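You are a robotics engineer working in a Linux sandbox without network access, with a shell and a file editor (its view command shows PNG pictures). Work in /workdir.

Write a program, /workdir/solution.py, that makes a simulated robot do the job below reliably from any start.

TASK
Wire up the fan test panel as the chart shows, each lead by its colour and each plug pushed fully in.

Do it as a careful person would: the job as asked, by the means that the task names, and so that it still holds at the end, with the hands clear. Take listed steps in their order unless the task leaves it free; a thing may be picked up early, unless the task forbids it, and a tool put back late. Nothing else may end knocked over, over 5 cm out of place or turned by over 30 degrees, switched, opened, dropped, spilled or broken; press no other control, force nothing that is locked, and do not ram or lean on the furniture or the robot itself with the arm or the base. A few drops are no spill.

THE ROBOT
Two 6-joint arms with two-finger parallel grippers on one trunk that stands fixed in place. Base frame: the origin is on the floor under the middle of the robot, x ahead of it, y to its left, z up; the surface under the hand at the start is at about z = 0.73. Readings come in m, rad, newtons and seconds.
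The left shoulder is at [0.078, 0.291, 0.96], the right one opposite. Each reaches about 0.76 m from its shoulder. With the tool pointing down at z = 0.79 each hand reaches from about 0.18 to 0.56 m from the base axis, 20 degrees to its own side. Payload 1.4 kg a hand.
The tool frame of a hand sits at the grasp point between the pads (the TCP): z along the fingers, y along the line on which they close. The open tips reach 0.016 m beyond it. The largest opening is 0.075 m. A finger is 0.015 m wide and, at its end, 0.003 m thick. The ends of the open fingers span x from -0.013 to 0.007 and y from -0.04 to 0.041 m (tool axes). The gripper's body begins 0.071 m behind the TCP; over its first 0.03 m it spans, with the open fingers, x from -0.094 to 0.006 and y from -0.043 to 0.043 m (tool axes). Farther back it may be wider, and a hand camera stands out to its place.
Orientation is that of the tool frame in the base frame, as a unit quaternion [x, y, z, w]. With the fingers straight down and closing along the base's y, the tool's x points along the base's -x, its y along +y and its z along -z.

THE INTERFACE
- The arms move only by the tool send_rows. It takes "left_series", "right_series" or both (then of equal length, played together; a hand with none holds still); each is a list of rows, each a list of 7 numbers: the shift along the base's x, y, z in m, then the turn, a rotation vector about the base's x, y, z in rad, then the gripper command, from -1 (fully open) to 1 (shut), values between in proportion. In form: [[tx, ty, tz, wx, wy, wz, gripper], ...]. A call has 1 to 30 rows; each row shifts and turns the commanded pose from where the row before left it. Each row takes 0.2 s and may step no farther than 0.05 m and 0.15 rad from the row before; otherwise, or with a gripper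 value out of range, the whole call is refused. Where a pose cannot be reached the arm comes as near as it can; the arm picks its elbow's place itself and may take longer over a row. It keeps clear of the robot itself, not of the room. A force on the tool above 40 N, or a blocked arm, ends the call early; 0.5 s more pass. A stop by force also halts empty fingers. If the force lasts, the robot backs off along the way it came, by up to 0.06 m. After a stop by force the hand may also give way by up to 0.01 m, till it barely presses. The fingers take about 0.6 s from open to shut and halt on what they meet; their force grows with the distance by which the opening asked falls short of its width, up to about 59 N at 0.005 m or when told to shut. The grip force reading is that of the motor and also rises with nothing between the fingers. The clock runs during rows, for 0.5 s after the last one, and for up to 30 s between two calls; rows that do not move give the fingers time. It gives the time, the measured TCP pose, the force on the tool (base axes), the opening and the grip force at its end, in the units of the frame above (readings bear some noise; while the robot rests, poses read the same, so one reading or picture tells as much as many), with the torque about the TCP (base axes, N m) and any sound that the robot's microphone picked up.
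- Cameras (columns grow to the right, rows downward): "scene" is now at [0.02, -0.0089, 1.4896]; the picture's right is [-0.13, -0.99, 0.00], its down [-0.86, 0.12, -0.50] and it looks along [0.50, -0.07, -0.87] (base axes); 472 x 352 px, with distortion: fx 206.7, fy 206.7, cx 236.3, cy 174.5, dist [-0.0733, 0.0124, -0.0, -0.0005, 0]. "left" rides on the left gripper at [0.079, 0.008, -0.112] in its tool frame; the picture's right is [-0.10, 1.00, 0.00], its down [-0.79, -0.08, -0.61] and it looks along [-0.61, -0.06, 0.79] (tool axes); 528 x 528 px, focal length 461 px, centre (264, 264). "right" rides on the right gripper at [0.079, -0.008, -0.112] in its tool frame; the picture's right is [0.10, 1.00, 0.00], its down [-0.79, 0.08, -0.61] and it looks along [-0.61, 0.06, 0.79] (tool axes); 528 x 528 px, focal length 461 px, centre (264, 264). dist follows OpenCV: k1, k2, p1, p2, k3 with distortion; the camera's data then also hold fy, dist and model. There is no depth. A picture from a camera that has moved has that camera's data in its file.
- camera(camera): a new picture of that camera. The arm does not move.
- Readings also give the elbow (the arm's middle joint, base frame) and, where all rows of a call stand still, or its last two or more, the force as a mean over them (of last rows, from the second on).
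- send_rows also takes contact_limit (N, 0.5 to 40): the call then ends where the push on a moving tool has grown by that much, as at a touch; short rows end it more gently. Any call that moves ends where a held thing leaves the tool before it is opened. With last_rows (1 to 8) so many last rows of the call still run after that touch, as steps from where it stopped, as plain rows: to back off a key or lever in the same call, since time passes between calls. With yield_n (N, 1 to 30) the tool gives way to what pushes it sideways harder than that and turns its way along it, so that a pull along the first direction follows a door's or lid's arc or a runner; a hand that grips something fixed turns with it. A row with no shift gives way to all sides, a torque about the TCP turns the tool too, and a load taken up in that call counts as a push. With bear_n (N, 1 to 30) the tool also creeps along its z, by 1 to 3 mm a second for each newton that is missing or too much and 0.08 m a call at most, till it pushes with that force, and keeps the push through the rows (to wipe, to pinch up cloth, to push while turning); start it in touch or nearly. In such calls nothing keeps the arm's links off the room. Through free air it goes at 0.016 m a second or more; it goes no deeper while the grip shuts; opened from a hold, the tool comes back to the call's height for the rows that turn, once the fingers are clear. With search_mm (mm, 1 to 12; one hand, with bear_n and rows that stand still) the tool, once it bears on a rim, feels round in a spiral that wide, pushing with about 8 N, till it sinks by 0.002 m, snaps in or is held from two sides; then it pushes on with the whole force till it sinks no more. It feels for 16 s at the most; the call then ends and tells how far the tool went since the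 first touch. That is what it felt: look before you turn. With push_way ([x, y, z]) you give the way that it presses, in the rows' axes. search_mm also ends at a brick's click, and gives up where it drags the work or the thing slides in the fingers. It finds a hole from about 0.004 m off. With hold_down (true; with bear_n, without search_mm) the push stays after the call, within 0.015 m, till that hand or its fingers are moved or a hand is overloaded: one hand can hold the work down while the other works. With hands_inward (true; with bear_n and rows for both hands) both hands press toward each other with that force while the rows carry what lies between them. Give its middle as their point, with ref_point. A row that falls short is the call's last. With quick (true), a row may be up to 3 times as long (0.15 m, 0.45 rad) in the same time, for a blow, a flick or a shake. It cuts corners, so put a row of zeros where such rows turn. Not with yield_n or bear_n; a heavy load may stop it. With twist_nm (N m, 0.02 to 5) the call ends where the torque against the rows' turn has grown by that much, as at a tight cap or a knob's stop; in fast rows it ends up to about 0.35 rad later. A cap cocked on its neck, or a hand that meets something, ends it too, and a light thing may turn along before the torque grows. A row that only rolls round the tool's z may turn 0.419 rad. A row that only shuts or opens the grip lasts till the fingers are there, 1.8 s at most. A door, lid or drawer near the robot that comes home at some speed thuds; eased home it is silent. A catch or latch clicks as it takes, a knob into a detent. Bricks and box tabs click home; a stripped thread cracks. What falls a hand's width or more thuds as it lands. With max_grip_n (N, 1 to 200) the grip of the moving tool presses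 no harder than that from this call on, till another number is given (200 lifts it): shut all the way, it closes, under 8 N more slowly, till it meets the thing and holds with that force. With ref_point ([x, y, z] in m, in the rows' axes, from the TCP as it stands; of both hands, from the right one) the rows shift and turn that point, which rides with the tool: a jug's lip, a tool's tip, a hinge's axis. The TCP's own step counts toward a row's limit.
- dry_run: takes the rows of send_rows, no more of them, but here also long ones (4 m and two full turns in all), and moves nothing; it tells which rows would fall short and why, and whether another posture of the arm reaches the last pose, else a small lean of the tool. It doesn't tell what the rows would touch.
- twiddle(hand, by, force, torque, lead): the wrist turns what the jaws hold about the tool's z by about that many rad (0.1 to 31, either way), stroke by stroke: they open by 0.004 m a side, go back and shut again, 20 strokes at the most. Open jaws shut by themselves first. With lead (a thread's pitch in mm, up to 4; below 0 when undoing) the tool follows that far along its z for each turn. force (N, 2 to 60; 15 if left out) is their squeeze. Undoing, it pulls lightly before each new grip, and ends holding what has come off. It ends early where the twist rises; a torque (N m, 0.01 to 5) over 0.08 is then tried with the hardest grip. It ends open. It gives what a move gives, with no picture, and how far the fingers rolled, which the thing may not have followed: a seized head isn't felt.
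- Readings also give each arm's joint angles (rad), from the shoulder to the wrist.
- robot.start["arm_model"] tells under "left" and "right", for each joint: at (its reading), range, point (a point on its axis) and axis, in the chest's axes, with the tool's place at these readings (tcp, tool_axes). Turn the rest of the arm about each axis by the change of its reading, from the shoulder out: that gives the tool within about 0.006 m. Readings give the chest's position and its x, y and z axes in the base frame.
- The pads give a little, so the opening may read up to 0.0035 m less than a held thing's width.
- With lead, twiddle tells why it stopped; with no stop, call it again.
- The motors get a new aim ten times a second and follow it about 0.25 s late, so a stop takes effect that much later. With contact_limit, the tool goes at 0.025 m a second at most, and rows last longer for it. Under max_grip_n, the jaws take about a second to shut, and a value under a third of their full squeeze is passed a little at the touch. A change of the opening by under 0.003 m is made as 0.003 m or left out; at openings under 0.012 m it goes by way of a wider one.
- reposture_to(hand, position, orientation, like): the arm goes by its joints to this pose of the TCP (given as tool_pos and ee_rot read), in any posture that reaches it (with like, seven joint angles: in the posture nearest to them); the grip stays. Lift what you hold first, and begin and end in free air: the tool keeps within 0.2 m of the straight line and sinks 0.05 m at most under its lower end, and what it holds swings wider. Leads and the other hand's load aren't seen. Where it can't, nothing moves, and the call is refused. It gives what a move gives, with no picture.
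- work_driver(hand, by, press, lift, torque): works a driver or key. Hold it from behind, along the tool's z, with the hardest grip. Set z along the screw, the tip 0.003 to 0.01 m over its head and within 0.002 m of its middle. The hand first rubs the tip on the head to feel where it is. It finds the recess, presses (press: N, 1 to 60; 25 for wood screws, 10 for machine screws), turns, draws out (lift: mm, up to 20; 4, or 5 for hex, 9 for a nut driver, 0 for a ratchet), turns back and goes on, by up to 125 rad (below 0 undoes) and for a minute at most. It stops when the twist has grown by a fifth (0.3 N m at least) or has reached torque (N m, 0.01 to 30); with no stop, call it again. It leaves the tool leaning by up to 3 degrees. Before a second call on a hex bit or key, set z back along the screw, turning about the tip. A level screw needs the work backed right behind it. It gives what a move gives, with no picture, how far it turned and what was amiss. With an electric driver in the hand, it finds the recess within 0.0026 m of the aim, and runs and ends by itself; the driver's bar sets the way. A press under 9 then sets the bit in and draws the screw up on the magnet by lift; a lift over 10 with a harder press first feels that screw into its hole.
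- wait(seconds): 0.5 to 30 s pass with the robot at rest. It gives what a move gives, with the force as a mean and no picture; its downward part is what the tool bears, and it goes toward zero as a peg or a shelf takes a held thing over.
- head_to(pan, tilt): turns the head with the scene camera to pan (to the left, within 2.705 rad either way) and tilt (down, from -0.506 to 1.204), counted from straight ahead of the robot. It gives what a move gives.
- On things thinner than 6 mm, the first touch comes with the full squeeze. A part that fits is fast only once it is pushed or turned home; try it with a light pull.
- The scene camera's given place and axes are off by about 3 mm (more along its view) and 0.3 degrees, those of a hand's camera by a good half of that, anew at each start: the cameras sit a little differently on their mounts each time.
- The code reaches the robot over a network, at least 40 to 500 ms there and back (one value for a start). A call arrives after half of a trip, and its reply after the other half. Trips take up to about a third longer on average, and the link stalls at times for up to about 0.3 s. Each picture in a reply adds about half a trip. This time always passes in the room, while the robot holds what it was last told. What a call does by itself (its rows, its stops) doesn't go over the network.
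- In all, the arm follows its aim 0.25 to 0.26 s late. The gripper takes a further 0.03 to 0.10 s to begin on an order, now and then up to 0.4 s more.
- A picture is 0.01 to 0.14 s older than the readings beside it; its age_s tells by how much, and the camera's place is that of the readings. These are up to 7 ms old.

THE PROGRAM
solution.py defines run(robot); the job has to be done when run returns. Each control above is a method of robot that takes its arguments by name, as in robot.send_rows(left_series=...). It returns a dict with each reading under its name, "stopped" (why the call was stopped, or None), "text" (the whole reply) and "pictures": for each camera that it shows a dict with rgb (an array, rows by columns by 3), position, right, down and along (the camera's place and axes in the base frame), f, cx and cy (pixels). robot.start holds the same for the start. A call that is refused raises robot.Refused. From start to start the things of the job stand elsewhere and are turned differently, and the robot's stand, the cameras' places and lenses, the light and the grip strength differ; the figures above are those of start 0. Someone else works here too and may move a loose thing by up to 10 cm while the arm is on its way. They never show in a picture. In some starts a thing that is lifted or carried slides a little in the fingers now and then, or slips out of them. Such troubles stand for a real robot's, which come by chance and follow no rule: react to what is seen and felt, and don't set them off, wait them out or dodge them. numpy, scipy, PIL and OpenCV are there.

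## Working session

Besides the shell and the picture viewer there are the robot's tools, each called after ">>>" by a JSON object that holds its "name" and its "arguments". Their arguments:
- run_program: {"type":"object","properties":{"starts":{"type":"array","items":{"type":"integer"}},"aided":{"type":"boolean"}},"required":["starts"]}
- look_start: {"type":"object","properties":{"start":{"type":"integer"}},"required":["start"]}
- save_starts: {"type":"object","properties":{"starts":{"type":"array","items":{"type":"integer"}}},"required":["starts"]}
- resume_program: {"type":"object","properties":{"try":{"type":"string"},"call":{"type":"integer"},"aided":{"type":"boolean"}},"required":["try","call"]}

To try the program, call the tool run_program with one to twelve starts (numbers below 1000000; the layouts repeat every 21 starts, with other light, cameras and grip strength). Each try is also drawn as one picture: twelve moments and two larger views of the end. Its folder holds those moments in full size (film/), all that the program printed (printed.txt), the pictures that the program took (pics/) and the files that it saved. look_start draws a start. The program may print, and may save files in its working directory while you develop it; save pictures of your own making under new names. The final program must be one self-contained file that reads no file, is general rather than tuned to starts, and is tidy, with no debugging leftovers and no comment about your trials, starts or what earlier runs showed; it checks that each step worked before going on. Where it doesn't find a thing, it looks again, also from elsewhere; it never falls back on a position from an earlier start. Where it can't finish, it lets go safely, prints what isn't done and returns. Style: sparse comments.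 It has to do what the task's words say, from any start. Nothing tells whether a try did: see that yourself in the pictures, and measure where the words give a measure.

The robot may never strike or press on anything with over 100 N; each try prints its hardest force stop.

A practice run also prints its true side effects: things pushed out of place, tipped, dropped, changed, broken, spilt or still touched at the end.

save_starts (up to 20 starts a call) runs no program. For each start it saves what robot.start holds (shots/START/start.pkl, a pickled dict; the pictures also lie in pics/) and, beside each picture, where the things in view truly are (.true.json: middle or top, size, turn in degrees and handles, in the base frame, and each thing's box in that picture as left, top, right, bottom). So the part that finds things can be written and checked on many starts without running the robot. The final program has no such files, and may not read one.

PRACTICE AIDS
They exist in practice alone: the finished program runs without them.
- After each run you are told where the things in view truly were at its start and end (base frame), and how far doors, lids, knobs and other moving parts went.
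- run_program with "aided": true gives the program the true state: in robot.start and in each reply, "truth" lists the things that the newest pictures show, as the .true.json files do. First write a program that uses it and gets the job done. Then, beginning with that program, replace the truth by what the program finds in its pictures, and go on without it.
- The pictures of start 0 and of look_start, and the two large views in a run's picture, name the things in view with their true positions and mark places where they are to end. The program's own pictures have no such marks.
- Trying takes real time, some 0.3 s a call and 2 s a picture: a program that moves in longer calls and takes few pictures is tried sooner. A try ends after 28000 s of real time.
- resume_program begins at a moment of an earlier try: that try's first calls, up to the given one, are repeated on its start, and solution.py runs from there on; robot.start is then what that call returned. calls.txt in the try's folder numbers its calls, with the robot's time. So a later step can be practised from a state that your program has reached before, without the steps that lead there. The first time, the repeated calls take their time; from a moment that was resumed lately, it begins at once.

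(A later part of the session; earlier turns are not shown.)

```bash
cd /workdir && sed -n 520,769p src/e_task.py
```

```text
        """Moves the estimate of the held plug along the line of sight, where the picture tells least."""
        ray = arm.tip - view.p
        shift = (ray / ray[0] * distance) @ arm.pose[1]
        arm.held, arm.grasped = (Plug(plug.colour, plug.shoulder + shift, plug.way) for plug in (arm.held, arm.grasped))

    def drive(self, arm, k, depth, force, shares=PUSHES[0][1], sway=0.0):
        """Pushes the plug along the socket's axis, rocking it to free a jam. Tells whether it snapped."""
        base, rest = (arm.lead(*plug_pose(arm.held, socket(k) + X * x), arm.q)[0] for x in (depth + FLEX * force, depth))
        rows = [row for n, share in enumerate(shares) for row in arm.loaded(base, force, sway * np.sin(n * np.pi / 3), -share * force)]
        return 'snap' in arm.send(rows + arm.loaded(rest, 1.0) + arm.still(1))[1]

    def touch(self, arm, goal):
        """Sets the pin on the face at the goal."""
        aim = goal
        for tolerance in (0.0016, 0.002, 0.0025, 0.004):
            self.check_held(arm)
            if abs((attitude(0, PITCH) @ arm.held.way)[2]) > 0.25:
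                raise Setback('the plug has turned in the fingers')
            arm.steer(aim)
            arm.press(TOUCH)
            view = self.check_held(arm)
            note('touch', (arm.tip - goal) * 1000)
            off = arm.tip[1] - goal[1]
            if view.registered and abs(off) < tolerance:
                arm.slide(goal[2])
                return view
            aim = aim - 0.3 * Y * np.clip(off, -0.003, 0.003)
            arm.press(0.0)
        raise Setback('the pin cannot be aimed')

    def enter(self, arm, k):
        """Gets the pin into the socket's mouth. Tells whether it has snapped home already."""
        poses = self.approach(arm, k)
        arm.haul(*self.carry(arm, poses[0]), poses[0])
        for offset in ([0, 0], [0, -0.8], [0, 1.5], [1.8, 0], [-1.8, 0], [0, -2.2]):
            arm.move(*self.approach(arm, k)[1:])
            view = self.touch(arm, socket(k) + np.r_[0, offset[0], offset[1] - 0.4] / 1000)
            touched = arm.tip[0]
            snapped = self.drive(arm, k, 0.006, 13)
            note('test', NAMES[k], 'touched', touched * 1000, 'tip', (arm.tip - socket(k)) * 1000, snapped)
            if snapped or arm.tip[0] > min(touched + 0.0035, 0.0065):
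                return snapped
            self.slide_held(arm, view, float(np.clip(0.001 - touched, -0.002, 0.002)))
        raise Setback('the pin did not find the socket')

    def seat(self, arm, k):
        """Pushes in one way after another till the plug snaps home."""
        for push in PUSHES:
            snapped = self.drive(arm, k, 0.01, *push)
            off = arm.tip - socket(k)
            note('seat', push[0], 'tip', off * 1000, 'snap' * snapped)
            if snapped or off[0] < 0.003 or norm(off[1:]) > 0.009:
                break
        return snapped

    def insert(self, arm, k):
        snapped = self.enter(arm, k) or self.seat(arm, k)
        note('RESULT', NAMES[k], snapped)
        if not snapped and (arm.tip[0] < 0.007 or norm((arm.tip - socket(k))[1:]) > 0.009):
            raise Setback('the plug did not go in')
        self.taken.add(k)
        self.steps = 0
        if snapped:
            self.snapped.add(k)
        self.let_go(arm)
        if not snapped:
            self.inspect([k])

    def inserting_arm(self, k):
        return next((arm for arm in self.nearest_arms(socket(k)) if self.can_insert(arm, k)), self.nearest_arms(socket(k))[0])

    def take_wired(self, arm, k, gap=0.0):
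        """Takes hold of a plug that sits in its socket."""
        plug = Plug(self.chart[k], socket(k) - X * gap, X)
        p, R = Hold(arm).pose(plug)
        self.use(arm)
        arm.move(*arm.route((p + [-0.02, 0, 0.045], R), self.boxes), grip=OPENING - 0.002, settle=1)
        self.look(arm)
        arm.reach((p + R @ [0.008, 0, -0.02], R), (p, R), step=0.015)
        own = plug.into(*arm.pose)
        arm.set_grip(0)
        if not 0.0105 < arm.width < 0.0133:
            self.let_go(arm)
            raise Setback('the fingers missed the wired plug')
        arm.held = arm.grasped = Plug(plug.colour, own.shoulder * [1, 0, 1], own.way)

    def pull_out(self, arm, k):
        self.pulls.append(k)
        for force in range(6, 31, 4):
            base = arm.lead(*plug_pose(arm.held, socket(k) + X * (0.011 - FLEX * force)), arm.q)[0]
            arm.send(arm.loaded(base, -force, 0.0, 0.1 * force) + arm.still(1))
            note('pull', force, 'tip', (arm.tip - socket(k)) * 1000)
            if arm.tip[0] < -0.003 - FLEX * force:
                self.vacate(k)
                arm.move(self.approach(arm, k)[0])
                return self.check_held(arm)
        arm.move(plug_pose(arm.held, socket(k) + X * PIN))
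        self.let_go(arm)
        raise Setback('the plug does not come out')

    def vacate(self, k):
        self.taken, self.snapped, self.done = (own - {k} for own in (self.taken, self.snapped, self.done))

    def push_home(self, k, gap):
        """Pushes a plug that sticks once more. If that is no help, a cord may be caught behind it, so it is laid down anew."""
        arm = self.inserting_arm(k)
        self.take_wired(arm, k, gap)
        before = arm.tip[0]
        if self.seat(arm, k) or k in self.snapped and arm.tip[0] < before + 0.002 and gap < 0.0035:
            self.snapped.add(k)
            self.done.add(k)
        elif self.pulls.count(k) < 2:
            self.pull_out(arm, k)
            raise Setback('the plug does not go home')
        self.let_go(arm)

    def hoist(self, arm, start, landing):
        note('HOIST', landing.colour, landing.shoulder * 1000)
        arm.haul(*hoisting(arm, start, landing.middle[1]), film=self.film)
        self.places[landing.colour], self.trapped[landing.colour] = [landing], False

    def draw_out(self, colour):
        """Frees a lead's buried loose plug: the wired one is pulled out, lifted high and put back."""
        k, = self.taken.intersection(self.sockets(colour))
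        arm, self.tried = self.inserting_arm(k), []
        start = next((plug.middle[1] for plug in self.places[colour] if abs(plug.middle[1] - SOCKET_Y[k]) < 0.2), SOCKET_Y[k])
        note('DRAW', colour, start * 1000)
        landing = self.landing(colour, start, arm, k)
        if not landing:
            raise Setback('the lead cannot be lifted')
        self.take_wired(arm, k)
        self.pull_out(arm, k)
        self.hoist(arm, start, landing)
        self.insert(arm, k)

    def advance(self, colour):
        """One step with a lead: a plug goes into its socket, or to a place from which it can."""
        view, plugs = self.spot(colour)
        free = self.free_sockets(colour)
        plug, k = self.pairing(plugs, free, lambda plug: 0.5 * min(cover(view, plug), 2) + 0.3 * self.tries_at(plug))
        if self.laid and self.laid[1] in free:
            plug, k = next(((plug, self.laid[1]) for plug in plugs if norm(plug.middle - self.laid[0].middle) < 0.05), (plug, k))
        self.trapped.setdefault(colour, any(self.traps(self.chart[m], colour) for m in self.taken))
        direct, self.laid = self.inserting_hold(plug, k, SKEWS), None
        hold, held = self.choose_hold(view, plug, k, direct)
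        spot = None if hold is direct else self.handy_spot(plug, hold, k)
        lift = self.trapped[colour] and len(free) == 2 and not hold.length and not hold.shut.skew
        landing = lift and self.landing(colour, plug.middle[1], hold.arm, k)
        (self.pinch if hold.length else self.pick)(hold, held)
        self.places[colour].remove(plug)
        if landing:
            self.hoist(hold.arm, plug.middle[1], landing)
        if spot:
            note('MOVE', colour, NAMES[k], 'by cord' if hold.length else 'by barrel', spot.shoulder * 1000)
            self.put_down(hold, spot)
            self.laid = spot, k
        else:
            self.insert(hold.arm, k)
        self.failures = 0

    def wire(self, colour):
        self.steps = self.failures = 0
        for _ in range(16):
            free = len(self.free_sockets(colour))
            if not free or self.steps > 8:
                return
            if free == 1 and self.steps >= 6:
                self.attempt(self.draw_out, colour)
                self.steps = self.failures = 0
            else:
                self.steps += 1
                self.attempt(self.advance, colour)

    def film(self):  # dev
        show(self.head_view(), tag='film')  # dev

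    def recover(self):
        """Lays down whatever a hand holds and lifts the hand."""
        for arm in self.arms:
            p, R = arm.pose
            if arm.grip == 0 and arm.width > 0.001 and p[2] > 0.03:
                for x, own in itertools.product((min(p[0], -0.12), -0.1, p[0], p[0] + 0.04), (R, attitude(0, 0.23))):
                    poses = (np.r_[x, p[1:]], own), (np.r_[x, p[1], 0.021], own)
                    if arm.reaches(*poses, margin=0.0) and clearance(poses[1], OPENING, PANEL) > 0:
                        arm.send(arm.rows(*poses, step=0.03))
                        break
            if arm.held:
                lying = arm.held.out_of(*arm.pose)
                self.places[lying.colour].insert(0, Plug(lying.colour, lying.shoulder, lying.way, 1.0))
            if arm.grip == 0 and arm.width > 0.001 or arm.pose[0][2] < 0.08:
                self.let_go(arm)
            arm.held = None

    def attempt(self, step, *arguments):
        try:
            return step(*arguments)
        except Setback as setback:
            note('SETBACK', setback)
            self.failures += 1
            if isinstance(setback, Caught) and self.tried:
                self.trapped[self.tried[-1].colour] = True
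        try:
            self.recover()
        except Setback as setback:
            note('SETBACK in recovery', setback)

    def inspect(self, sockets):
        """Looks at the plugs in these sockets; one that has come out is wired anew, one that stands off is pushed again."""
        gaps, self.done = {}, self.done - set(sockets)
        for k, aside in itertools.product(sockets, (0.02, -0.02, 0.05)):
            if k not in gaps:
                place = socket(k) - 0.04 * X - aside * Y
                view = self.attempt(self.overview, self.nearest_arms(place), place)
                gaps = {**(self.socket_gaps(view, sockets) if view else {}), **gaps}
                show(view, tag='inspect') if view else None  # dev
        for k in sockets:
            if gaps.get(k) == np.inf:
                self.vacate(k)
            elif k in self.snapped and gaps.get(k, 0) < 0.0023:
                self.done.add(k)
            else:
                note('PUSH AGAIN', NAMES[k], gaps.get(k))
                self.attempt(self.push_home, k, max(gaps.get(k, 0.003), 0))

    def work(self):
        self.find_panel()
        self.calibrate()
        order = self.order()
        note('ORDER', order)
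        for _ in range(4):
            for colour in order:
                if self.free_sockets(colour) and self.taken:
                    self.attempt(self.refresh)
                self.wire(colour)
            self.inspect(sorted(self.taken))
            if len(self.done) == len(NAMES):
                break
        for arm in self.arms:
            self.attempt(self.park, arm)
        show(self.head_view(), tag='end')  # dev


def run(robot):
    job = Wiring(robot)
    try:
        job.work()
    except Setback as setback:
        print('Stopped:', setback)
    missing = [name for k, name in enumerate(NAMES) if k not in job.done]
    print('Not done: ' + ', '.join(missing) if missing else 'All leads are wired.')
```

```bash
cd /workdir && cat src/c_plugs.py
```

```text
def ramp(value, low, high):
    return np.clip((value - low) / (high - low), 0, 1)


class Colours:
    """How much each pixel of a view looks like each lead colour (0 to 1), judged against the table."""

    def __init__(self, view):
        def shrink(image):
            return cv2.resize(image, (image.shape[1] // 4, image.shape[0] // 4), interpolation=cv2.INTER_AREA)

        table = shrink(view.free) > 0.99
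        spots = view.on_table(np.stack(np.indices(table.shape)[::-1], -1) * 4 + 1.5)
        table &= ~view.blocked(spots, *PANEL[0] + [[-0.002], [0.002]]) & inside(spots, TABLE)
        rgb = view.rgb if view.dist is not None else cv2.GaussianBlur(view.rgb, (0, 0), 0.7)
        usual = np.median(shrink(rgb)[table] if table.sum() > 100 else rgb[view.free > 0], 0)
        a, b, light = np.moveaxis(log_colour(np.log((rgb + 8) / (usual + 8)).astype(np.float32)), -1, 0)
        chroma, hue = np.hypot(a, b), np.degrees(np.arctan2(b, a))
        self.of = {}
        for colour, own in HUES.items():
            width, full = (35, 0.55) if colour in ('green', 'blue') else (16, 0.8)
            self.of[colour] = ramp(chroma, 0.12, full) * ramp(abs((hue - own + 180) % 360 - 180), width, width - 6)
        plain = ramp(chroma, 0.35, 0.2)
        self.bare = (chroma < 0.17) & (light < 0.3) & (light > -0.6)
        weight = (table & (shrink(self.bare.astype(np.float32)) > 0.9)).astype(np.float32)
        size = 2 if view.dist is not None else int(np.clip(3.0 / view.p[2], 8, 24))
        filled = gaussian_filter(shrink(light) * weight, size / 2) / (gaussian_filter(weight, size / 2) + 1e-4)
        ground = np.clip(np.where(weight > 0, shrink(light), filled) * 100 + 128, 0, 255).astype(np.uint8)
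        ground = (cv2.resize(cv2.medianBlur(ground, 2 * size + 1), light.shape[::-1]).astype(np.float32) - 128) / 100
        self.of['black'] = plain * ramp(ground - light, 0.3, 0.6)
        self.deep = ramp(ground - light, 0.5, 0.8)
        self.of['white'] = plain * ramp(light - ground, 0.1, 0.3)

    def foreign(self, colour, among=COLOURS):
        return np.max([self.of[other] for other in among if other != colour], 0)


def colours(view):
    view.colours = view.colours or Colours(view)
    return view.colours


def edge_strength(view):
    """How sharp an edge each pixel lies on (0 to 1), for eight directions of its normal."""
    if view.edges is None:
        gy, gx = np.gradient(cv2.GaussianBlur(np.log(view.rgb + 15), (0, 0), 1.3), axis=(0, 1))
        slopes = np.array([np.linalg.norm(gx * np.cos(a) + gy * np.sin(a), axis=2) for a in np.arange(8) * np.pi / 8])
        view.edges = np.tanh(np.maximum(slopes - np.roll(slopes, 4, 0), 0) / 0.08)
    return view.edges


class Plug:
    def __init__(self, colour, shoulder, way, score=0.0):
        self.colour, self.shoulder, self.way, self.score = colour, shoulder, way, score

    @property
    def yaw(self):
        return float(np.arctan2(self.way[1], self.way[0]))

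    @property
    def tilt(self):
        return float(-np.arcsin(self.way[2]))

    @property
    def middle(self):
        return self.shoulder - self.way * BARREL / 2

    @property
    def tip(self):
        return self.shoulder + self.way * PIN

    @property
    def axes(self):
        across = unit(np.cross(Z, self.way))
        return np.array([self.way, across, np.cross(self.way, across)])

    def points(self, local):
        return self.shoulder + local @ self.axes

    def out_of(self, p, R):
        return Plug(self.colour, p + R @ self.shoulder, R @ self.way, self.score)

    def into(self, p, R):
        return Plug(self.colour, (self.shoulder - p) @ R, self.way @ R, self.score)

    def overlaps(self, other):
        a, b = (plug.points(np.outer(np.linspace(-BARREL, 0, 7), X))[:, :2] for plug in (self, other))
        return np.linalg.norm(a[:, None] - b, axis=2).min() < 0.0085

    def reversed(self):
        return Plug(self.colour, self.shoulder - self.way * BARREL, -self.way, self.score)

    def resting(self, tilt):
        """The plug on the table with its tail raised by this angle."""
        way = heading(self.yaw) * np.cos(tilt) - Z * np.sin(tilt)
        return Plug(self.colour, np.r_[self.middle[:2], AXIS_Z + abs(way[2]) * BARREL / 2] + way * BARREL / 2, way, self.score)


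def plug_templates(step):
    """Kernels for the barrel, its flanks, its tail and the room ahead of it, at every 10 degrees."""
    reach = int(0.046 / step)
    dx, dy = np.mgrid[-reach:reach + 1, -reach:reach + 1] * step
    for yaw in np.radians(np.arange(-180, 180, 10)):
        s, t = dx * np.cos(yaw) + dy * np.sin(yaw), abs(dy * np.cos(yaw) - dx * np.sin(yaw))
        parts = [(abs(s) < 0.013) & (t < 0.0055), (abs(s) < 0.02) & (t > 0.0115) & (t < 0.017),
                 (s < -0.02) & (s > -0.042) & (t < 0.003), (s > 0.026) & (s < 0.042) & (t < 0.004)]
        yield yaw, [(part / part.sum()).astype(np.float32) for part in parts]


def mesh(xs, ys, zs):
    return np.stack(np.meshgrid(xs, ys, zs, indexing='ij'), -1)


def find_plugs(view, colour, boxes, around, reach, least=0.3):
    """Rough poses of the plugs of that colour that lie on the table, best first. The boxes hide what is behind them."""
    step = 0.002
    spans = (np.arange(middle - half, middle + half, step) for middle, half in zip(around, np.add(reach, [0.04, 0.04])))
    grid = mesh(*spans, AXIS_Z)[:, :, 0]
    seen = view.warp(grid, view.free) * inside(grid, TABLE)
    for low, high in boxes:
        seen[view.blocked(grid, low, high)] = 0
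    flat = view.warp(grid, colours(view).of[colour].astype(np.float32)) * seen
    best, way = np.zeros_like(flat), np.zeros_like(flat)
    for yaw, (barrel, flanks, tail, ahead) in plug_templates(step):
        score = cv2.filter2D(flat, -1, 0.85 * barrel - 0.7 * flanks + 0.25 * tail - 0.3 * ahead)
        way[score > best] = yaw
        best = np.maximum(best, score)
    bare = view.warp(grid, colours(view).bare.astype(np.float32))
    best *= ramp(gaussian_filter(bare * seen, 12) / (gaussian_filter(seen, 12) + 0.01), 0.25, 0.5)
    rows, columns = np.nonzero((best == maximum_filter(best, 7)) & (best > least))
    plugs = []
    for i, j in sorted(zip(rows, columns), key=lambda ij: -best[ij]):
        plug = Plug(colour, grid[i, j] + heading(way[i, j]) * BARREL / 2, heading(way[i, j]), float(best[i, j]))
        if all(norm(plug.middle - other.middle) > 0.012 for other in plugs):
            plugs.append(plug)
    return plugs


def plug_outline(view, plug):
    """Points (along the plug, across it, up) on its outline in this view, with their normals in the picture."""
    angles = np.linspace(0, 2 * np.pi, 40, endpoint=False)

    def hull(rings):
        points = np.concatenate([np.c_[np.full(40, s), r * np.cos(angles), r * np.sin(angles)] for s, r in rings])
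        uv = view.project(plug.points(points)).astype(np.float32)
        order = cv2.convexHull(uv, returnPoints=False)[:, 0]
        return points[order], uv[order]

    barrel = hull([(0, RADIUS - 0.001), (-0.001, RADIUS), (0.001 - BARREL, RADIUS), (-BARREL, RADIUS - 0.001)])
    relief = hull([(-BARREL, 0.0043), (-BARREL - RELIEF, 0.0027)])
    cord = hull([(-BARREL - RELIEF, 0.0024), (-BARREL - RELIEF - 0.02, 0.0045)])
    pin = hull([(0, 0.0022), (PIN, 0.0022)])
    points, normals = [], []
    for (corners, uv), others in ((barrel, (relief, cord, pin)), (relief, (barrel, cord))):
        corners, uv = np.r_[corners, corners[:1]], np.r_[uv, uv[:1]]
        length = np.r_[0, np.cumsum(np.linalg.norm(np.diff(uv, axis=0), axis=1))]
        for s in np.arange(0, length[-1], max(2.0, length[-1] / 70)):
            k = np.searchsorted(length, s, 'right') - 1
            t = (s - length[k]) / (length[k + 1] - length[k])
            pixel = (uv[k] + t * (uv[k + 1] - uv[k])).tolist()
            if all(cv2.pointPolygonTest(other[1], pixel, True) < -1 for other in others):
                points.append(corners[k] + t * (corners[k + 1] - corners[k]))
                normal = unit(uv[k + 1] - uv[k])[::-1] * [1, -1]
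                normals.append(normal * np.sign(normal @ (pixel - uv.mean(0))))
    return np.reshape(points, (-1, 3)), np.reshape(normals, (-1, 2))


def fit_plug(view, plug, spread, on_table=True):
    """Fits a plug's outline. Spread: the guess's deviations along, across, up, in yaw and in pitch.

    The score is the share of the outline in sight that was found. Black and white tell only on the table.
    """
    edges, own = edge_strength(view), colours(view).of[plug.colour]
    covered = np.maximum(colours(view).foreign(plug.colour, HUES), 1 - view.free)
    trust = 0.7 if plug.colour in HUES else 0.5 if on_table else 0.0

    def pose(x):
        way = unit(plug.way + x[3:] @ plug.axes[1:])
        return Plug(plug.colour, plug.middle + x[:3] @ plug.axes + way * BARREL / 2, way)

    def merit(uv, normals):
        def look_up(image, offset=0, layer=()):
            u, v = np.moveaxis(np.clip(np.round(uv + offset * normals), 0, len(own) - 1).astype(int), -1, 0)
            return image[layer + (v, u)]

        sharp = look_up(edges, 0, (np.round(np.arctan2(normals[..., 1], normals[..., 0]) * 8 / np.pi).astype(int) % 8,))
        hidden = (look_up(covered, -3) > 0.4) | (uv.min(-1) < 2) | (uv.max(-1) > len(own) - 3)
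        return np.where(hidden, 0.25, sharp * (1 - trust + trust * ramp(look_up(own, -3) - look_up(own, 3), 0, 0.6))), hidden

    points, normals = plug_outline(view, plug)
    if len(points) < 20:
        return None
    random, best = np.random.default_rng(0), np.zeros((1, 5))
    for count, scale in ((2000, 1.2), (60, 0.3), (40, 0.1)):
        xs = np.concatenate([best, *(best + scale * random.normal(size=(count, len(best), 5)) * spread)])
        lever = points + X * BARREL / 2
        local = points + xs[:, None, :3] + np.cross(np.c_[0 * xs[:, 0], -xs[:, 4], xs[:, 3]][:, None], lever)
        scores = merit(view.project(plug.points(local)), normals)[0].mean(1) - 0.015 * ((xs / spread) ** 2).sum(1)
        best = xs[np.argsort(-scores)[:15]]
    # Neighbouring edge points err alike, the more so where a shadow passes for the plug.
    x, logs, weight = best[0], np.log(view.rgb + 15), 0.25 if plug.colour in HUES else 0.06
    for span in (3, 2):
        points, normals = plug_outline(view, pose(x))
        uv, offsets = view.project(pose(x).points(points)), np.arange(-span - 3, span + 3.1, 0.5)
        line, i = uv[:, None] + normals[:, None] * offsets[:, None], np.arange(len(uv))
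        value, hidden = merit(line, normals[:, None])
        slope = np.linalg.norm(gaussian_filter1d(view.at(line, view.rgb if plug.colour in HUES else logs), 1.6, axis=1, order=1), axis=2)
        k = (value * np.sqrt(slope) * np.exp(-0.3 * (offsets / span) ** 2))[:, 6:-6].argmax(1) + 6
        in_sight = ~hidden[:, len(offsets) // 2]
        good = in_sight & (value[i, k] > 0.35)
        if good.sum() < 12:
            return None
        for _ in range(2):
            k = k + np.argmax([slope[i, k - 1], slope[i, k], slope[i, k + 1]], 0) - 1
        found, start = uv + normals * (offsets[0] + 0.5 * peak(slope, k))[:, None], x
        x, _, weights = robust_fit(lambda x: ((view.project(pose(x).points(points)) - found) * normals).sum(1)[good],
                                   np.full(good.sum(), 0.6), np.diag(np.square(spread)) * weight, start=start)
    fitted = pose(x)
    good[good] = weights > 0.3
    fitted.score = good.sum() / max((0.7 if on_table else 0.4) * len(uv), in_sight.sum())
    front = (points[:, 0] > -0.0015) & (normals @ unit(view.project(fitted.tip) - view.project(fitted.middle)) > 0.5)
    if on_table and good[front].sum() < 2:
        fitted.score /= 2
    return fitted


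def filled(view, plug):
    """Whether the barrel shows the plug's own colour wherever no cord lies over it."""
    sight = unit(plug.middle - view.p)
    across = unit(np.cross(sight, plug.way))
    body = plug.middle + mesh(np.linspace(-0.011, 0.011, 9), np.linspace(-0.0048, 0.0048, 5), 0)[..., :2] @ [plug.way, across]
    uv = view.project(body)
    own = (view.at(uv, colours(view).of[plug.colour] * view.free) > 0.4).mean()
    other = (view.at(uv, np.maximum(colours(view).foreign(plug.colour), 1 - view.free), 1) > 0.3).mean()
    return own > 0.4 and (plug.score > 0.85 or own + other > (0.7 if plug.colour == 'white' else 0.85))


def has_tail(view, plug):
    """How clearly a cord leaves the plug's rear."""
    own = np.maximum(colours(view).of[plug.colour], 0.4 * colours(view).foreign(plug.colour))
    rays = mesh(np.linspace(-0.3, 0.3, 9), np.linspace(0.004, 0.032, 8), 0)[:, :, 0]
    local = np.stack([-BARREL - rays[..., 1], rays[..., 0] * rays[..., 1], -0.1 * rays[..., 1]], -1)
    uv = view.project(plug.points(local))
    return np.where(view.at(uv, view.free) > 0.99, view.at(uv, own), 0.4).mean(1).max()


def lying_plugs(view, colour, boxes, around, reach):
    """The plugs of that colour on the table near a place, surest first."""
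    fits = [fit_plug(view, guess, [0.005, 0.002, 0.001, 0.15, 0.03])
            for rough in find_plugs(view, colour, boxes, around, reach)[:6] for guess in (rough, rough.reversed())]
    fits = [plug for plug in fits if plug and plug.score > 0.4 and filled(view, plug) and has_tail(view, plug) > 0.3]
    plugs = []
    for plug in sorted(fits, key=lambda plug: -plug.score - 0.6 * has_tail(view, plug)):
        if not any(plug.overlaps(other) for other in plugs):
            plugs.append(plug)
    return plugs


def refit(view, plug):
    """The lying plug as a close view from behind shows it, or None. Its springy cord may hold its tail up."""
    fits = []
    for tilt in (0.0, 0.15, 0.3, 0.42):
        spread = [0.003 if view.registered else 0.005, 0.004, 0.0007, 0.1, 0.04 if tilt else 0.02]
        fit = fit_plug(view, plug.resting(tilt), spread, False)
        if fit and (fit.score > 0.7 or fit.score > 0.45 and filled(view, fit)):
            fits.append(fit)
            if fit.score > 0.93:
                break
    best = max(fits, key=lambda fit: fit.score - 0.3 * fit.tilt, default=None)
    return best and best.resting(best.tilt * (best.tilt > 0.06))


def clutter(view, among=COLOURS):
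    """How surely each pixel shows one of these leads; a mere shadow counts for little."""
    return np.max([colours(view).of[colour] * (colours(view).deep if colour == 'black' else 1) for colour in among], 0)


def cover(view, plug):
    """How much lies over the plug or where the fingers are to come down; above 1 the barrel is hard to take."""
    body = np.zeros(view.grey.shape, np.uint8)
    outline = view.project(plug.points(plug_outline(view, plug)[0])).astype(np.int32)
    cv2.fillConvexPoly(body, cv2.convexHull(outline), 1)
    margin = np.ones((2 * round(0.003 * view.f[0] / norm(plug.middle - view.p)) + 1,) * 2, np.uint8)
    core = cv2.erode(body, margin)
    # Along the outline, the plug's own shadow passes for a black cord.
    lead = np.where(cv2.dilate(body, margin) > core, colours(view).foreign(plug.colour, [*HUES, 'white']),
                    np.where(body, clutter(view, set(COLOURS) - {plug.colour}), clutter(view)))
    uv = view.project(plug.points(mesh(np.arange(-0.036, -0.003, 0.001), np.arange(-0.015, 0.0151, 0.001), 0)))
    # A cord of its own colour cannot be told from the barrel, but shows ahead of it.
    ahead = mesh(np.arange(0.002, 0.02, 0.001), np.arange(-0.012, 0.0121, 0.001), 0).reshape(-1, 3)
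    ahead = plug.points(ahead[(abs(ahead[:, 1]) > 0.0035) | (ahead[:, 0] > 0.016) | (plug.colour in HUES)])
    own = view.at(view.project(ahead[ahead[:, 0] < -0.004]), clutter(view, [plug.colour]) * view.free) > 0.5
    return float(((view.at(uv, lead * view.free) > 0.5) * (1 + 5 * view.at(uv, core))).sum() + 3 * own.sum()) / 90


def trace_cord(view, plug):
    """Points every 5 mm along the plug's cord, as far as it shows."""
    own = colours(view).of[plug.colour]
    hidden = np.maximum(colours(view).foreign(plug.colour), 1 - view.free)
    reward = gaussian_filter(np.maximum(own * view.free, 0.6 * hidden), 2.0) - 0.45
    paths, yaws, scores = plug.points(-X * (BARREL + RELIEF))[None, None], np.array([plug.yaw + np.pi]), np.zeros(1)
    paths[..., 2] = 2 * CORD_R
    bends = np.linspace(-0.36, 0.36, 7)
    for _ in range(40):
        yaws = (yaws[:, None] + bends).ravel()
        paths = np.repeat(paths, len(bends), 0)
        ends = paths[:, -1] + 0.005 * np.c_[np.cos(yaws), np.sin(yaws), 0 * yaws]
        scores = (scores[:, None] - 2.5 * bends ** 2).ravel() + view.at(view.project(ends), reward)
        order = np.argsort(-scores)
        keep = order[np.sort(np.unique(np.round(np.c_[ends[order] / 0.0012, yaws[order] / 0.15]), axis=0, return_index=True)[1])[:80]]
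        paths, yaws, scores = np.concatenate([paths, ends[:, None]], 1)[keep], yaws[keep], scores[keep]
    return paths[0, :1 + np.argmax(np.cumsum(view.at(view.project(paths[0]), reward, -0.1)))]


def free_stretches(view, plug):
    """Places where the plug's cord can be pinched, nearest first.

    Each is given as the length of lead from there to the shoulder and the plug as if that were straight.
    """
    path, lead = trace_cord(view, plug), np.maximum(clutter(view), 1 - view.free)
    flanks = np.r_[np.arange(-0.012, -0.0045, 0.001), np.arange(0.005, 0.0125, 0.001)]
    for k in range(2, len(path) - 2):
        way, length = unit(path[k - 2] - path[k + 2]), BARREL + RELIEF + 0.005 * k
        straight = Plug(plug.colour, path[k] + way * length, way)
        along = np.linspace(-0.01, 0.01, 11) - length
        core, sides = (view.project(straight.points(mesh(along, across, 0))) for across in ([-0.001, 0, 0.001], flanks))
        if (view.at(core, colours(view).of[plug.colour]).max(1) > 0.4).all() and (view.at(sides, lead, 1) > 0.5).mean() < 0.05:
            yield length, straight
```

```bash
cd /workdir && cat src/d_arm.py; cat ed.py build.py g86.py
```

```text
DETOURS = (0, 0), (0.03, 0.02), (0.05, 0.05), (0, 0.08), (0.05, 0.12), (-0.04, 0.02), (-0.08, 0.02)


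class Setback(Exception):
    """A step did not work; the hand lets go safely and the plug is tried anew."""


class Caught(Setback):
    """The carried lead hangs on something."""


def hand_points(p, R, width):
    """Points on the fingers, the gripper's body and its camera."""
    edge = np.linspace(FINGER, np.roll(FINGER, 1, 0), 6, endpoint=False).reshape(-1, 3) + Y * width / 2
    body = mesh((-0.094, -0.044, 0.006), (-0.043, 0, 0.043), (-0.071, -0.11)).reshape(-1, 3)
    camera = mesh((0.06, 0.1), (-0.03, 0.03), (-0.135, -0.1)).reshape(-1, 3)
    return p + np.r_[edge, edge * [1, -1, 1], body, camera] @ R.T


def clearance(pose, width, boxes):
    points, boxes = hand_points(*pose, width)[:, None], np.array(boxes)
    outside = np.maximum(boxes[:, 0] - points, points - boxes[:, 1])
    return float((np.linalg.norm(np.maximum(outside, 0), axis=2) + np.minimum(outside.max(2), 0)).min())


def between(a, b, count):
    spin = rotvec(b[1] @ a[1].T)
    return [(a[0] + t * (b[0] - a[0]), turn(t * spin) @ a[1]) for t in np.linspace(0, 1, count + 1)[1:]]


class Arm:
    """One arm, steered by where its tool truly is in the panel's frame.

    aim is what the joints are told, q what they read, push the part of the aim that makes force.
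    """

    def __init__(self, robot, side, chain, calibration):
        self.robot, self.side, self.chain, self.calibration = robot, side, chain, calibration
        self.sign = 1 if side == 'left' else -1
        self.mount = np.array(MOUNT[side][0]), turn(MOUNT[side][1])
        self.play, self.swing = 0.0, chain.at[0]
        self.read(robot.start)
        self.aim, self.push, self.grip = self.q, np.zeros(6), GAP
        self.held = self.grasped = None
        self.parked = False

    def read(self, reply):
        q = np.array(reply[self.side + '_joint angles'])[JOINTS]
        tcp, _, jac, _ = self.chain.forward(q)
        error = np.array(reply[self.side + '_tool_pos']) - tcp
        self.q = q + jac[:3].T @ np.linalg.solve(jac[:3] @ jac[:3].T + 0.02 * np.eye(3), error)
        self.width = reply[self.side + '_gripper_width']
        self.force = np.array(reply[self.side + '_force'])
        self.play, self.swing = self.play_at(self.q), self.q[0]

    def play_at(self, q):
        return float(np.clip(self.play - (q[0] - self.swing) / PLAY, -1, 1))

    @property
    def lag(self):
        return self.aim - self.push - self.q

    def stiction(self, q):
        return np.maximum(STICTION, 0.0016 * abs(self.chain.load(q)))

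    @property
    def slack(self):
        return np.array([self.play, np.clip(self.lag[1] / STICTION[1], -1, 1)])

    @property
    def pose(self):
        return self.calibration.pose(self.side, self.q, self.slack)

    def solve(self, p, R, margin=0.05):
        """Joint readings for a true pose; None if it is out of reach."""
        out = self.calibration.to_base(p, R)[0] - self.chain.points[0]
        seed = np.array([-np.arctan2(out[1], out[0]), 0.6, 1.3, 0.3, 1.57, 0.0])
        q = self.calibration.joints(self.side, p, R, seed, np.zeros(2))
        if q is None or (q < self.chain.range[:, 0] + margin).any() or (q > self.chain.range[:, 1] - margin).any():
            return None
        tcp, tool = self.chain.forward(q)[:2]
        camera = tcp + tool @ CAMERA_BACK
        over_stand = camera[2] > 0.93 and norm((camera - self.chain.points[0])[:2]) > 0.125 + margin / 10
        return q if q[2] > 0.2 + 2 * margin and (over_stand or camera[0] > STAND_X + margin / 10) else None

    def lead(self, p, R, before):
        """Readings and the aim that bring the tool to rest at a pose, leading each joint by its stiction."""
        q = self.solve(p, R, margin=0.0)
        if q is not None:
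            way = np.tanh((q - before) / 0.004)
            q = self.calibration.joints(self.side, p, R, q, np.array([self.play_at(q), way[1]]))
        if q is None:
            raise Setback('a pose is out of reach')
        return q, q + self.stiction(q) * way

    def rows_to(self, aim, grip=None, step=0.045):
        (p0, R0), (p1, R1) = self.chain.forward(self.aim)[:2], self.chain.forward(aim)[:2]
        shift, spin = p1 - p0, rotvec(R1 @ R0.T)
        count = int(np.ceil(max(1, norm(shift) / step, norm(spin) / 0.14)))
        self.aim, self.grip, self.parked = aim, self.grip if grip is None else grip, False
        return [[*(shift / count).tolist(), *(spin / count).tolist(), 1 - 2 * self.grip / GAP] for _ in range(count)]

    def still(self, count):
        return [[0.0] * 6 + [1 - 2 * self.grip / GAP] for _ in range(count)]

    def rows(self, *poses, grip=None, step=0.045):
        aims, q = [], self.q
        for pose in poses:
            self.play, self.swing = self.play_at(q), q[0]
            q, aim = self.lead(*pose, q)
            aims.append(aim)
        self.push = np.zeros(6)
        return [row for aim in aims for row in self.rows_to(aim, grip, step)]

    def resync(self):
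        """After a stop or a shortfall the aim is unknown, so it is set to where the arm is."""
        self.aim, self.push = self.q, np.zeros(6)
        p, R = self.chain.forward(self.q)[:2]
        try:
            self.read(self.robot.reposture_to(hand=self.side, position=p.tolist(), like=np.insert(self.q, 2, 0).tolist(),
                                              orientation=Rotation.from_matrix(R).as_quat().tolist()))
        except self.robot.Refused:
            pass

    def take_in(self, reply):
        """Gives what went wrong in a call, if anything."""
        self.read(reply)
        trouble = reply['stopped'] or ('the arm fell short' if 'out of reach' in reply['text'] else None)
        if trouble:
            note('TROUBLE', trouble, [line for line in reply['text'].split('\n') if 'out of reach' in line])
            self.resync()
        return trouble

    def send(self, rows):
        """Gives what went wrong, if anything, and what was heard."""
        heard = ''
        for k in range(0, len(rows), 30):
            reply = self.robot.send_rows(**{self.side + '_series': rows[k:k + 30]})
            heard += str(reply.get('heard', ''))
            trouble = self.take_in(reply)
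            if trouble:
                break
        note('     ', self.side, 'at', self.pose[0] * 1000, 'lag', self.lag * 1000, 'F', self.force, 'w', self.width * 1000, heard)
        return trouble, heard

    def move(self, *poses, grip=None, step=0.045, settle=0):
        trouble, _ = self.send(self.rows(*poses, grip=grip, step=step) + self.still(settle))
        if trouble:
            raise Setback(trouble)

    def reach(self, *poses, step=0.045):
        """Like move, but makes up for what the soft joints leave over at the last pose."""
        self.move(*poses, step=step)
        for _ in range(2):
            note('reached', (self.pose[0] - poses[-1][0]) * 1000)
            if norm(self.pose[0] - poses[-1][0]) > 0.003:
                self.move(poses[-1])

    def haul(self, *poses, film=None):
        """Like move, but in stages, and back to where it began if the lead in the hand comes taut."""
        way, done = [self.pose], 1
        for pose in poses:
            way += between(way[-1], pose, 1 + int(norm(pose[0] - way[-1][0]) / 0.1))
        for k in range(1, len(way)):
            if k == len(way) - 1 or norm(way[k + 1][0] - way[done - 1][0]) > 0.1:
                self.move(*way[done:k + 1], step=0.03)
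                done = k + 1
                film and film()  # dev
                if abs(self.lag[3:5]).max() > 0.09:
                    self.move(*way[k - 1::-1], step=0.03)
                    raise Caught('the lead is caught')

    def reaches(self, *poses, margin=0.08):
        return all(self.solve(*pose, margin=margin) is not None for pose in poses)

    def set_grip(self, grip):
        self.grip = grip
        self.send(self.still(1))

    def ways(self, start, goal):
        """Ways to the goal: straight, by raised or drawn-back corners, and at last along the joints' own arcs."""
        shoulder = self.calibration.to_panel(self.chain.points[0], np.eye(3))[0]
        for curved, inward, (back, up) in itertools.product((False, True), (0, 0.05), DETOURS):
            ends = [(p + [-back, inward * np.sign(shoulder[1] - p[1]), up], R) if up else (p, R) for p, R in (start, goal)]
            if not curved:
                yield ends * bool(up) + [goal]
            elif self.reaches(*ends, margin=0.0):
                arc = np.linspace(*(self.solve(*end, margin=0.0) for end in ends), 6)
                yield [self.calibration.pose(self.side, q, np.zeros(2)) for q in arc] + [goal]

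    def route(self, goal, boxes, start=None):
        """Poses that lead to the goal and keep the hand off the boxes."""
        start, width = start or self.pose, max(self.width, self.grip)
        least = min(0.012, clearance(start, width, boxes), clearance(goal, width, boxes)) - 0.002
        for poses in self.ways(start, goal):
            path = [pose for a, b in zip([start] + poses, poses) for pose in between(a, b, 2 + int(norm(a[0] - b[0]) / 0.02))]
            if all(clearance(pose, width, boxes) > least for pose in path) and self.reaches(*poses, *path[2::3], margin=0.0):
                return poses
        raise Setback('no free way for the hand')

    @property
    def tip(self):
        """Where the held plug's pin ends."""
        p, R = self.pose
        return p + R @ self.held.tip

    def tip_jacobian(self):
        _, R, jac, _ = self.chain.forward(self.q)
        return turn(-Z * self.calibration.x[3]) @ (jac[:3] + np.cross(jac[3:].T, R @ self.held.tip).T)

    def loaded(self, base, ahead, aside=0.0, up=0.0):
        """Rows that make the pin bear with this force, by winding up the soft joints from the base."""
        self.push = np.array([ahead, aside, up]) @ self.tip_jacobian() / STIFFNESS
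        return self.rows_to(base + self.push)

    def press(self, force):
        if self.send(self.loaded(self.aim - self.push, force) + self.still(1))[0]:
            raise Setback('stopped in front of the socket')

    def nudge(self, changes):
        """Turns single joints a little, allowing for their stiction."""
        aim, stiction = self.aim.copy(), self.stiction(self.q)
        for j, change in changes.items():
            way = np.sign(change)
            aim[j] = self.q[j] + self.push[j] + change + way * max(0.7 * stiction[j], way * self.lag[j])
        if self.send(self.rows_to(aim))[0]:
            raise Setback('stopped in front of the socket')

    def steer(self, goal):
        """In free air, aims the pin so that a press, which bends the wrist, takes it to the goal."""
        joints, tolerance = [4, 1], np.array([0.0006, 0.002])
        for _ in range(4):
            jac, tip = self.tip_jacobian(), self.tip
            bend = jac[:, 3:5] @ jac[0, 3:5]
            slope = bend[1:] / bend[0]
            error = (goal - tip)[1:] + slope * tip[0]
            note('steer', (tip - goal) * 1000, 'error', error * 1000)
            if (abs(error) < tolerance).all():
                return
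            changes = np.linalg.solve(jac[1:, joints] - np.outer(slope, jac[0, joints]), error)
            self.nudge({j: change for j, change, off in zip(joints, changes, abs(error) >= tolerance) if off})

    def slide(self, height):
        """Draws the touching pin up or down the face till it is at that height or sinks in."""
        start = self.tip
        way = np.sign(height - start[2])
        for _ in range(6):
            note('slide', self.tip[0] * 1000, (self.tip[2] - height) * 1000)
            if way * (height - self.tip[2]) < 0.001 or self.tip[0] > start[0] + 0.0015:
                return
            self.nudge({1: way * 0.002 / self.tip_jacobian()[2, 1]})

    def shoot(self):
        picture = self.robot.camera(camera=self.side)['pictures'][self.side]
        read = View(picture)
        R = Rotation.from_matrix(read.R @ turn(MOUNT[self.side][1]).T).as_matrix()
        q = self.chain.inverse(read.p - R @ MOUNT[self.side][0], R, self.q)
        self.q = self.q if q is None else q
        return picture, self.width, self.q, self.slack

    def look(self, lettering, shot=None):
        """A view from the hand; the panel in it corrects the calibration."""
        picture, width, q, slack = shot or self.shoot()
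        prior = self.calibration.expect(self.side, q, slack)
        p, R = self.calibration.pose(self.side, q, slack)
        view = View(picture, p + R @ self.mount[0], R @ self.mount[1])
        view.tool = p, R
        view.mask_fingers(width)
        result = register(view, prior, lettering)
        if result:
            self.calibration.update(*result)
        note(self.side, 'look', result and np.r_[result[0][:3] * 1000, np.degrees(result[0][3:])], 'at', view.tool[0] * 1000)
        return view
class Ed:
    def __init__(s,p): s.p='/workdir/src/'+p; s.s=open(s.p).read()
    def rep(s,a,b,cnt=1):
        assert s.s.count(a)==cnt,(s.s.count(a),a); s.s=s.s.replace(a,b)
    def block(s,start,end,new):
        i=s.s.index(start); j=s.s.index(end,i); s.s=s.s[:i]+new+s.s[j:]
    def save(s): open(s.p,'w').write(s.s)
import sys,glob,re
def source(extra=()):
    return '\n\n'.join(open(f).read().strip('\n')+'\n' for f in sorted(glob.glob('/workdir/src/*.py'))+list(extra))
if __name__=='__main__':
    if sys.argv[1:]==['final']:
        s=''.join(l for l in source().splitlines(True) if not re.match(r'\s*(note|show)\(',l) and not l.rstrip().endswith('# dev'))
    else:
        s=source(sys.argv[1:])+open('/workdir/harness.py').read()
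    compile(s,'solution.py','exec'); open('/workdir/solution.py','w').write(s); print(len(s.splitlines()),'lines')
from look import *
import re
ims=[]
for d in sorted(glob.glob('runs/'+sys.argv[1])):
    if d.endswith(('t28','t40')): continue
    r=Run(d[5:]); n=0
    for l in open(r.d+'/notes.txt'):
        w=l.split()
        if w and w[0][0]=='#': n=int(w[0][1:])
        if w and w[0]=='PLAN' and 'by cord try 0' in l:
            p=np.array(l.split('[')[1].split(']')[0].split(),float)/1000
            e=[e for e in r.shown if e['id'][0]==n and e['tag'].startswith('lying')][-1]; v=r.view(e)
            pl=min(r.plugs(e),key=lambda q:norm(q.shoulder-p)); c=527-v.project(pl.middle).astype(int); c=np.clip(c,70,458)
            im=r.draw(e,(c[0]-70,c[1]-70,c[0]+70,c[1]+70),2,[pl],v); im[:24]=0
            cv2.putText(im,'%s #%d %s now %.2f'%(d.split('start')[1],n,w[-1][:4],cover(v,pl)),(2,18),0,0.55,(0,255,255),1); ims.append(im)
sheet(ims,7); print(len(ims))
```

```bash
cd /workdir && python3 g86.py '024_*' && cat look.py
```

```text
25
from replay import *
G=load(build.source(),None,quiet=True); globals().update({k:v for k,v in G.items() if k not in('run','shown')})
class Run:
    def __init__(s,name):
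        s.d='/workdir/runs/'+name; s.rb=Fake(s.d); s.shown=pickle.load(open(s.d+'/shown.pkl','rb'))
    def view(s,e):
        n,c=e['id']; pic=dict(s.rb.log[n-1][2]['pictures'][c]); pic['rgb']=cv2.imread(pic['file'])[...,::-1]
        v=View(pic,e['p'],e['R']); v.tool=e['tool']; v.registered=e['reg']
        if e['width'] is not None: v.mask_fingers(e['width'])
        return v
    def plugs(s,e): return [Plug(*p) for p in e['plugs']]
    def truth(s,e): return s.rb.log[e['id'][0]-1][2].get('truth')
    def at(s,n): return [e for e in s.shown if e['id'][0]==n][-1]
    def pics(s,lo=0,hi=10**9,tag=None):
        last={}
        for e in s.shown:
            if lo<=e['id'][0]<=hi and (tag is None or any(e['tag'].startswith(t) for t in tag.split(','))): last[e['id']]=e
        return list(last.values())
    def draw(s,e,crop=None,scale=1,plugs=None,v=None):
        v=v or s.view(e)
        if v.dist is not None: crop,scale=(70,135,400,285),max(2,scale)
        return render(G,(e['id'][0],v,s.plugs(e) if plugs is None else plugs,s.d.split('start')[-1]+' '+e['tag'],(v.p,v.R)),crop or (0,130,528,528),scale)
if __name__=='__main__':
    r=Run(sys.argv[1]); es=r.pics(int(sys.argv[2]),int(sys.argv[3]),sys.argv[4] if len(sys.argv)>4 else None)
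    ims=[r.draw(e) for e in es[:16]]; ims=[cv2.resize(i,(528,int(528*i.shape[0]/i.shape[1]))) for i in ims]; sheet(ims,4 if len(ims)>9 else 3); print(len(es))
```

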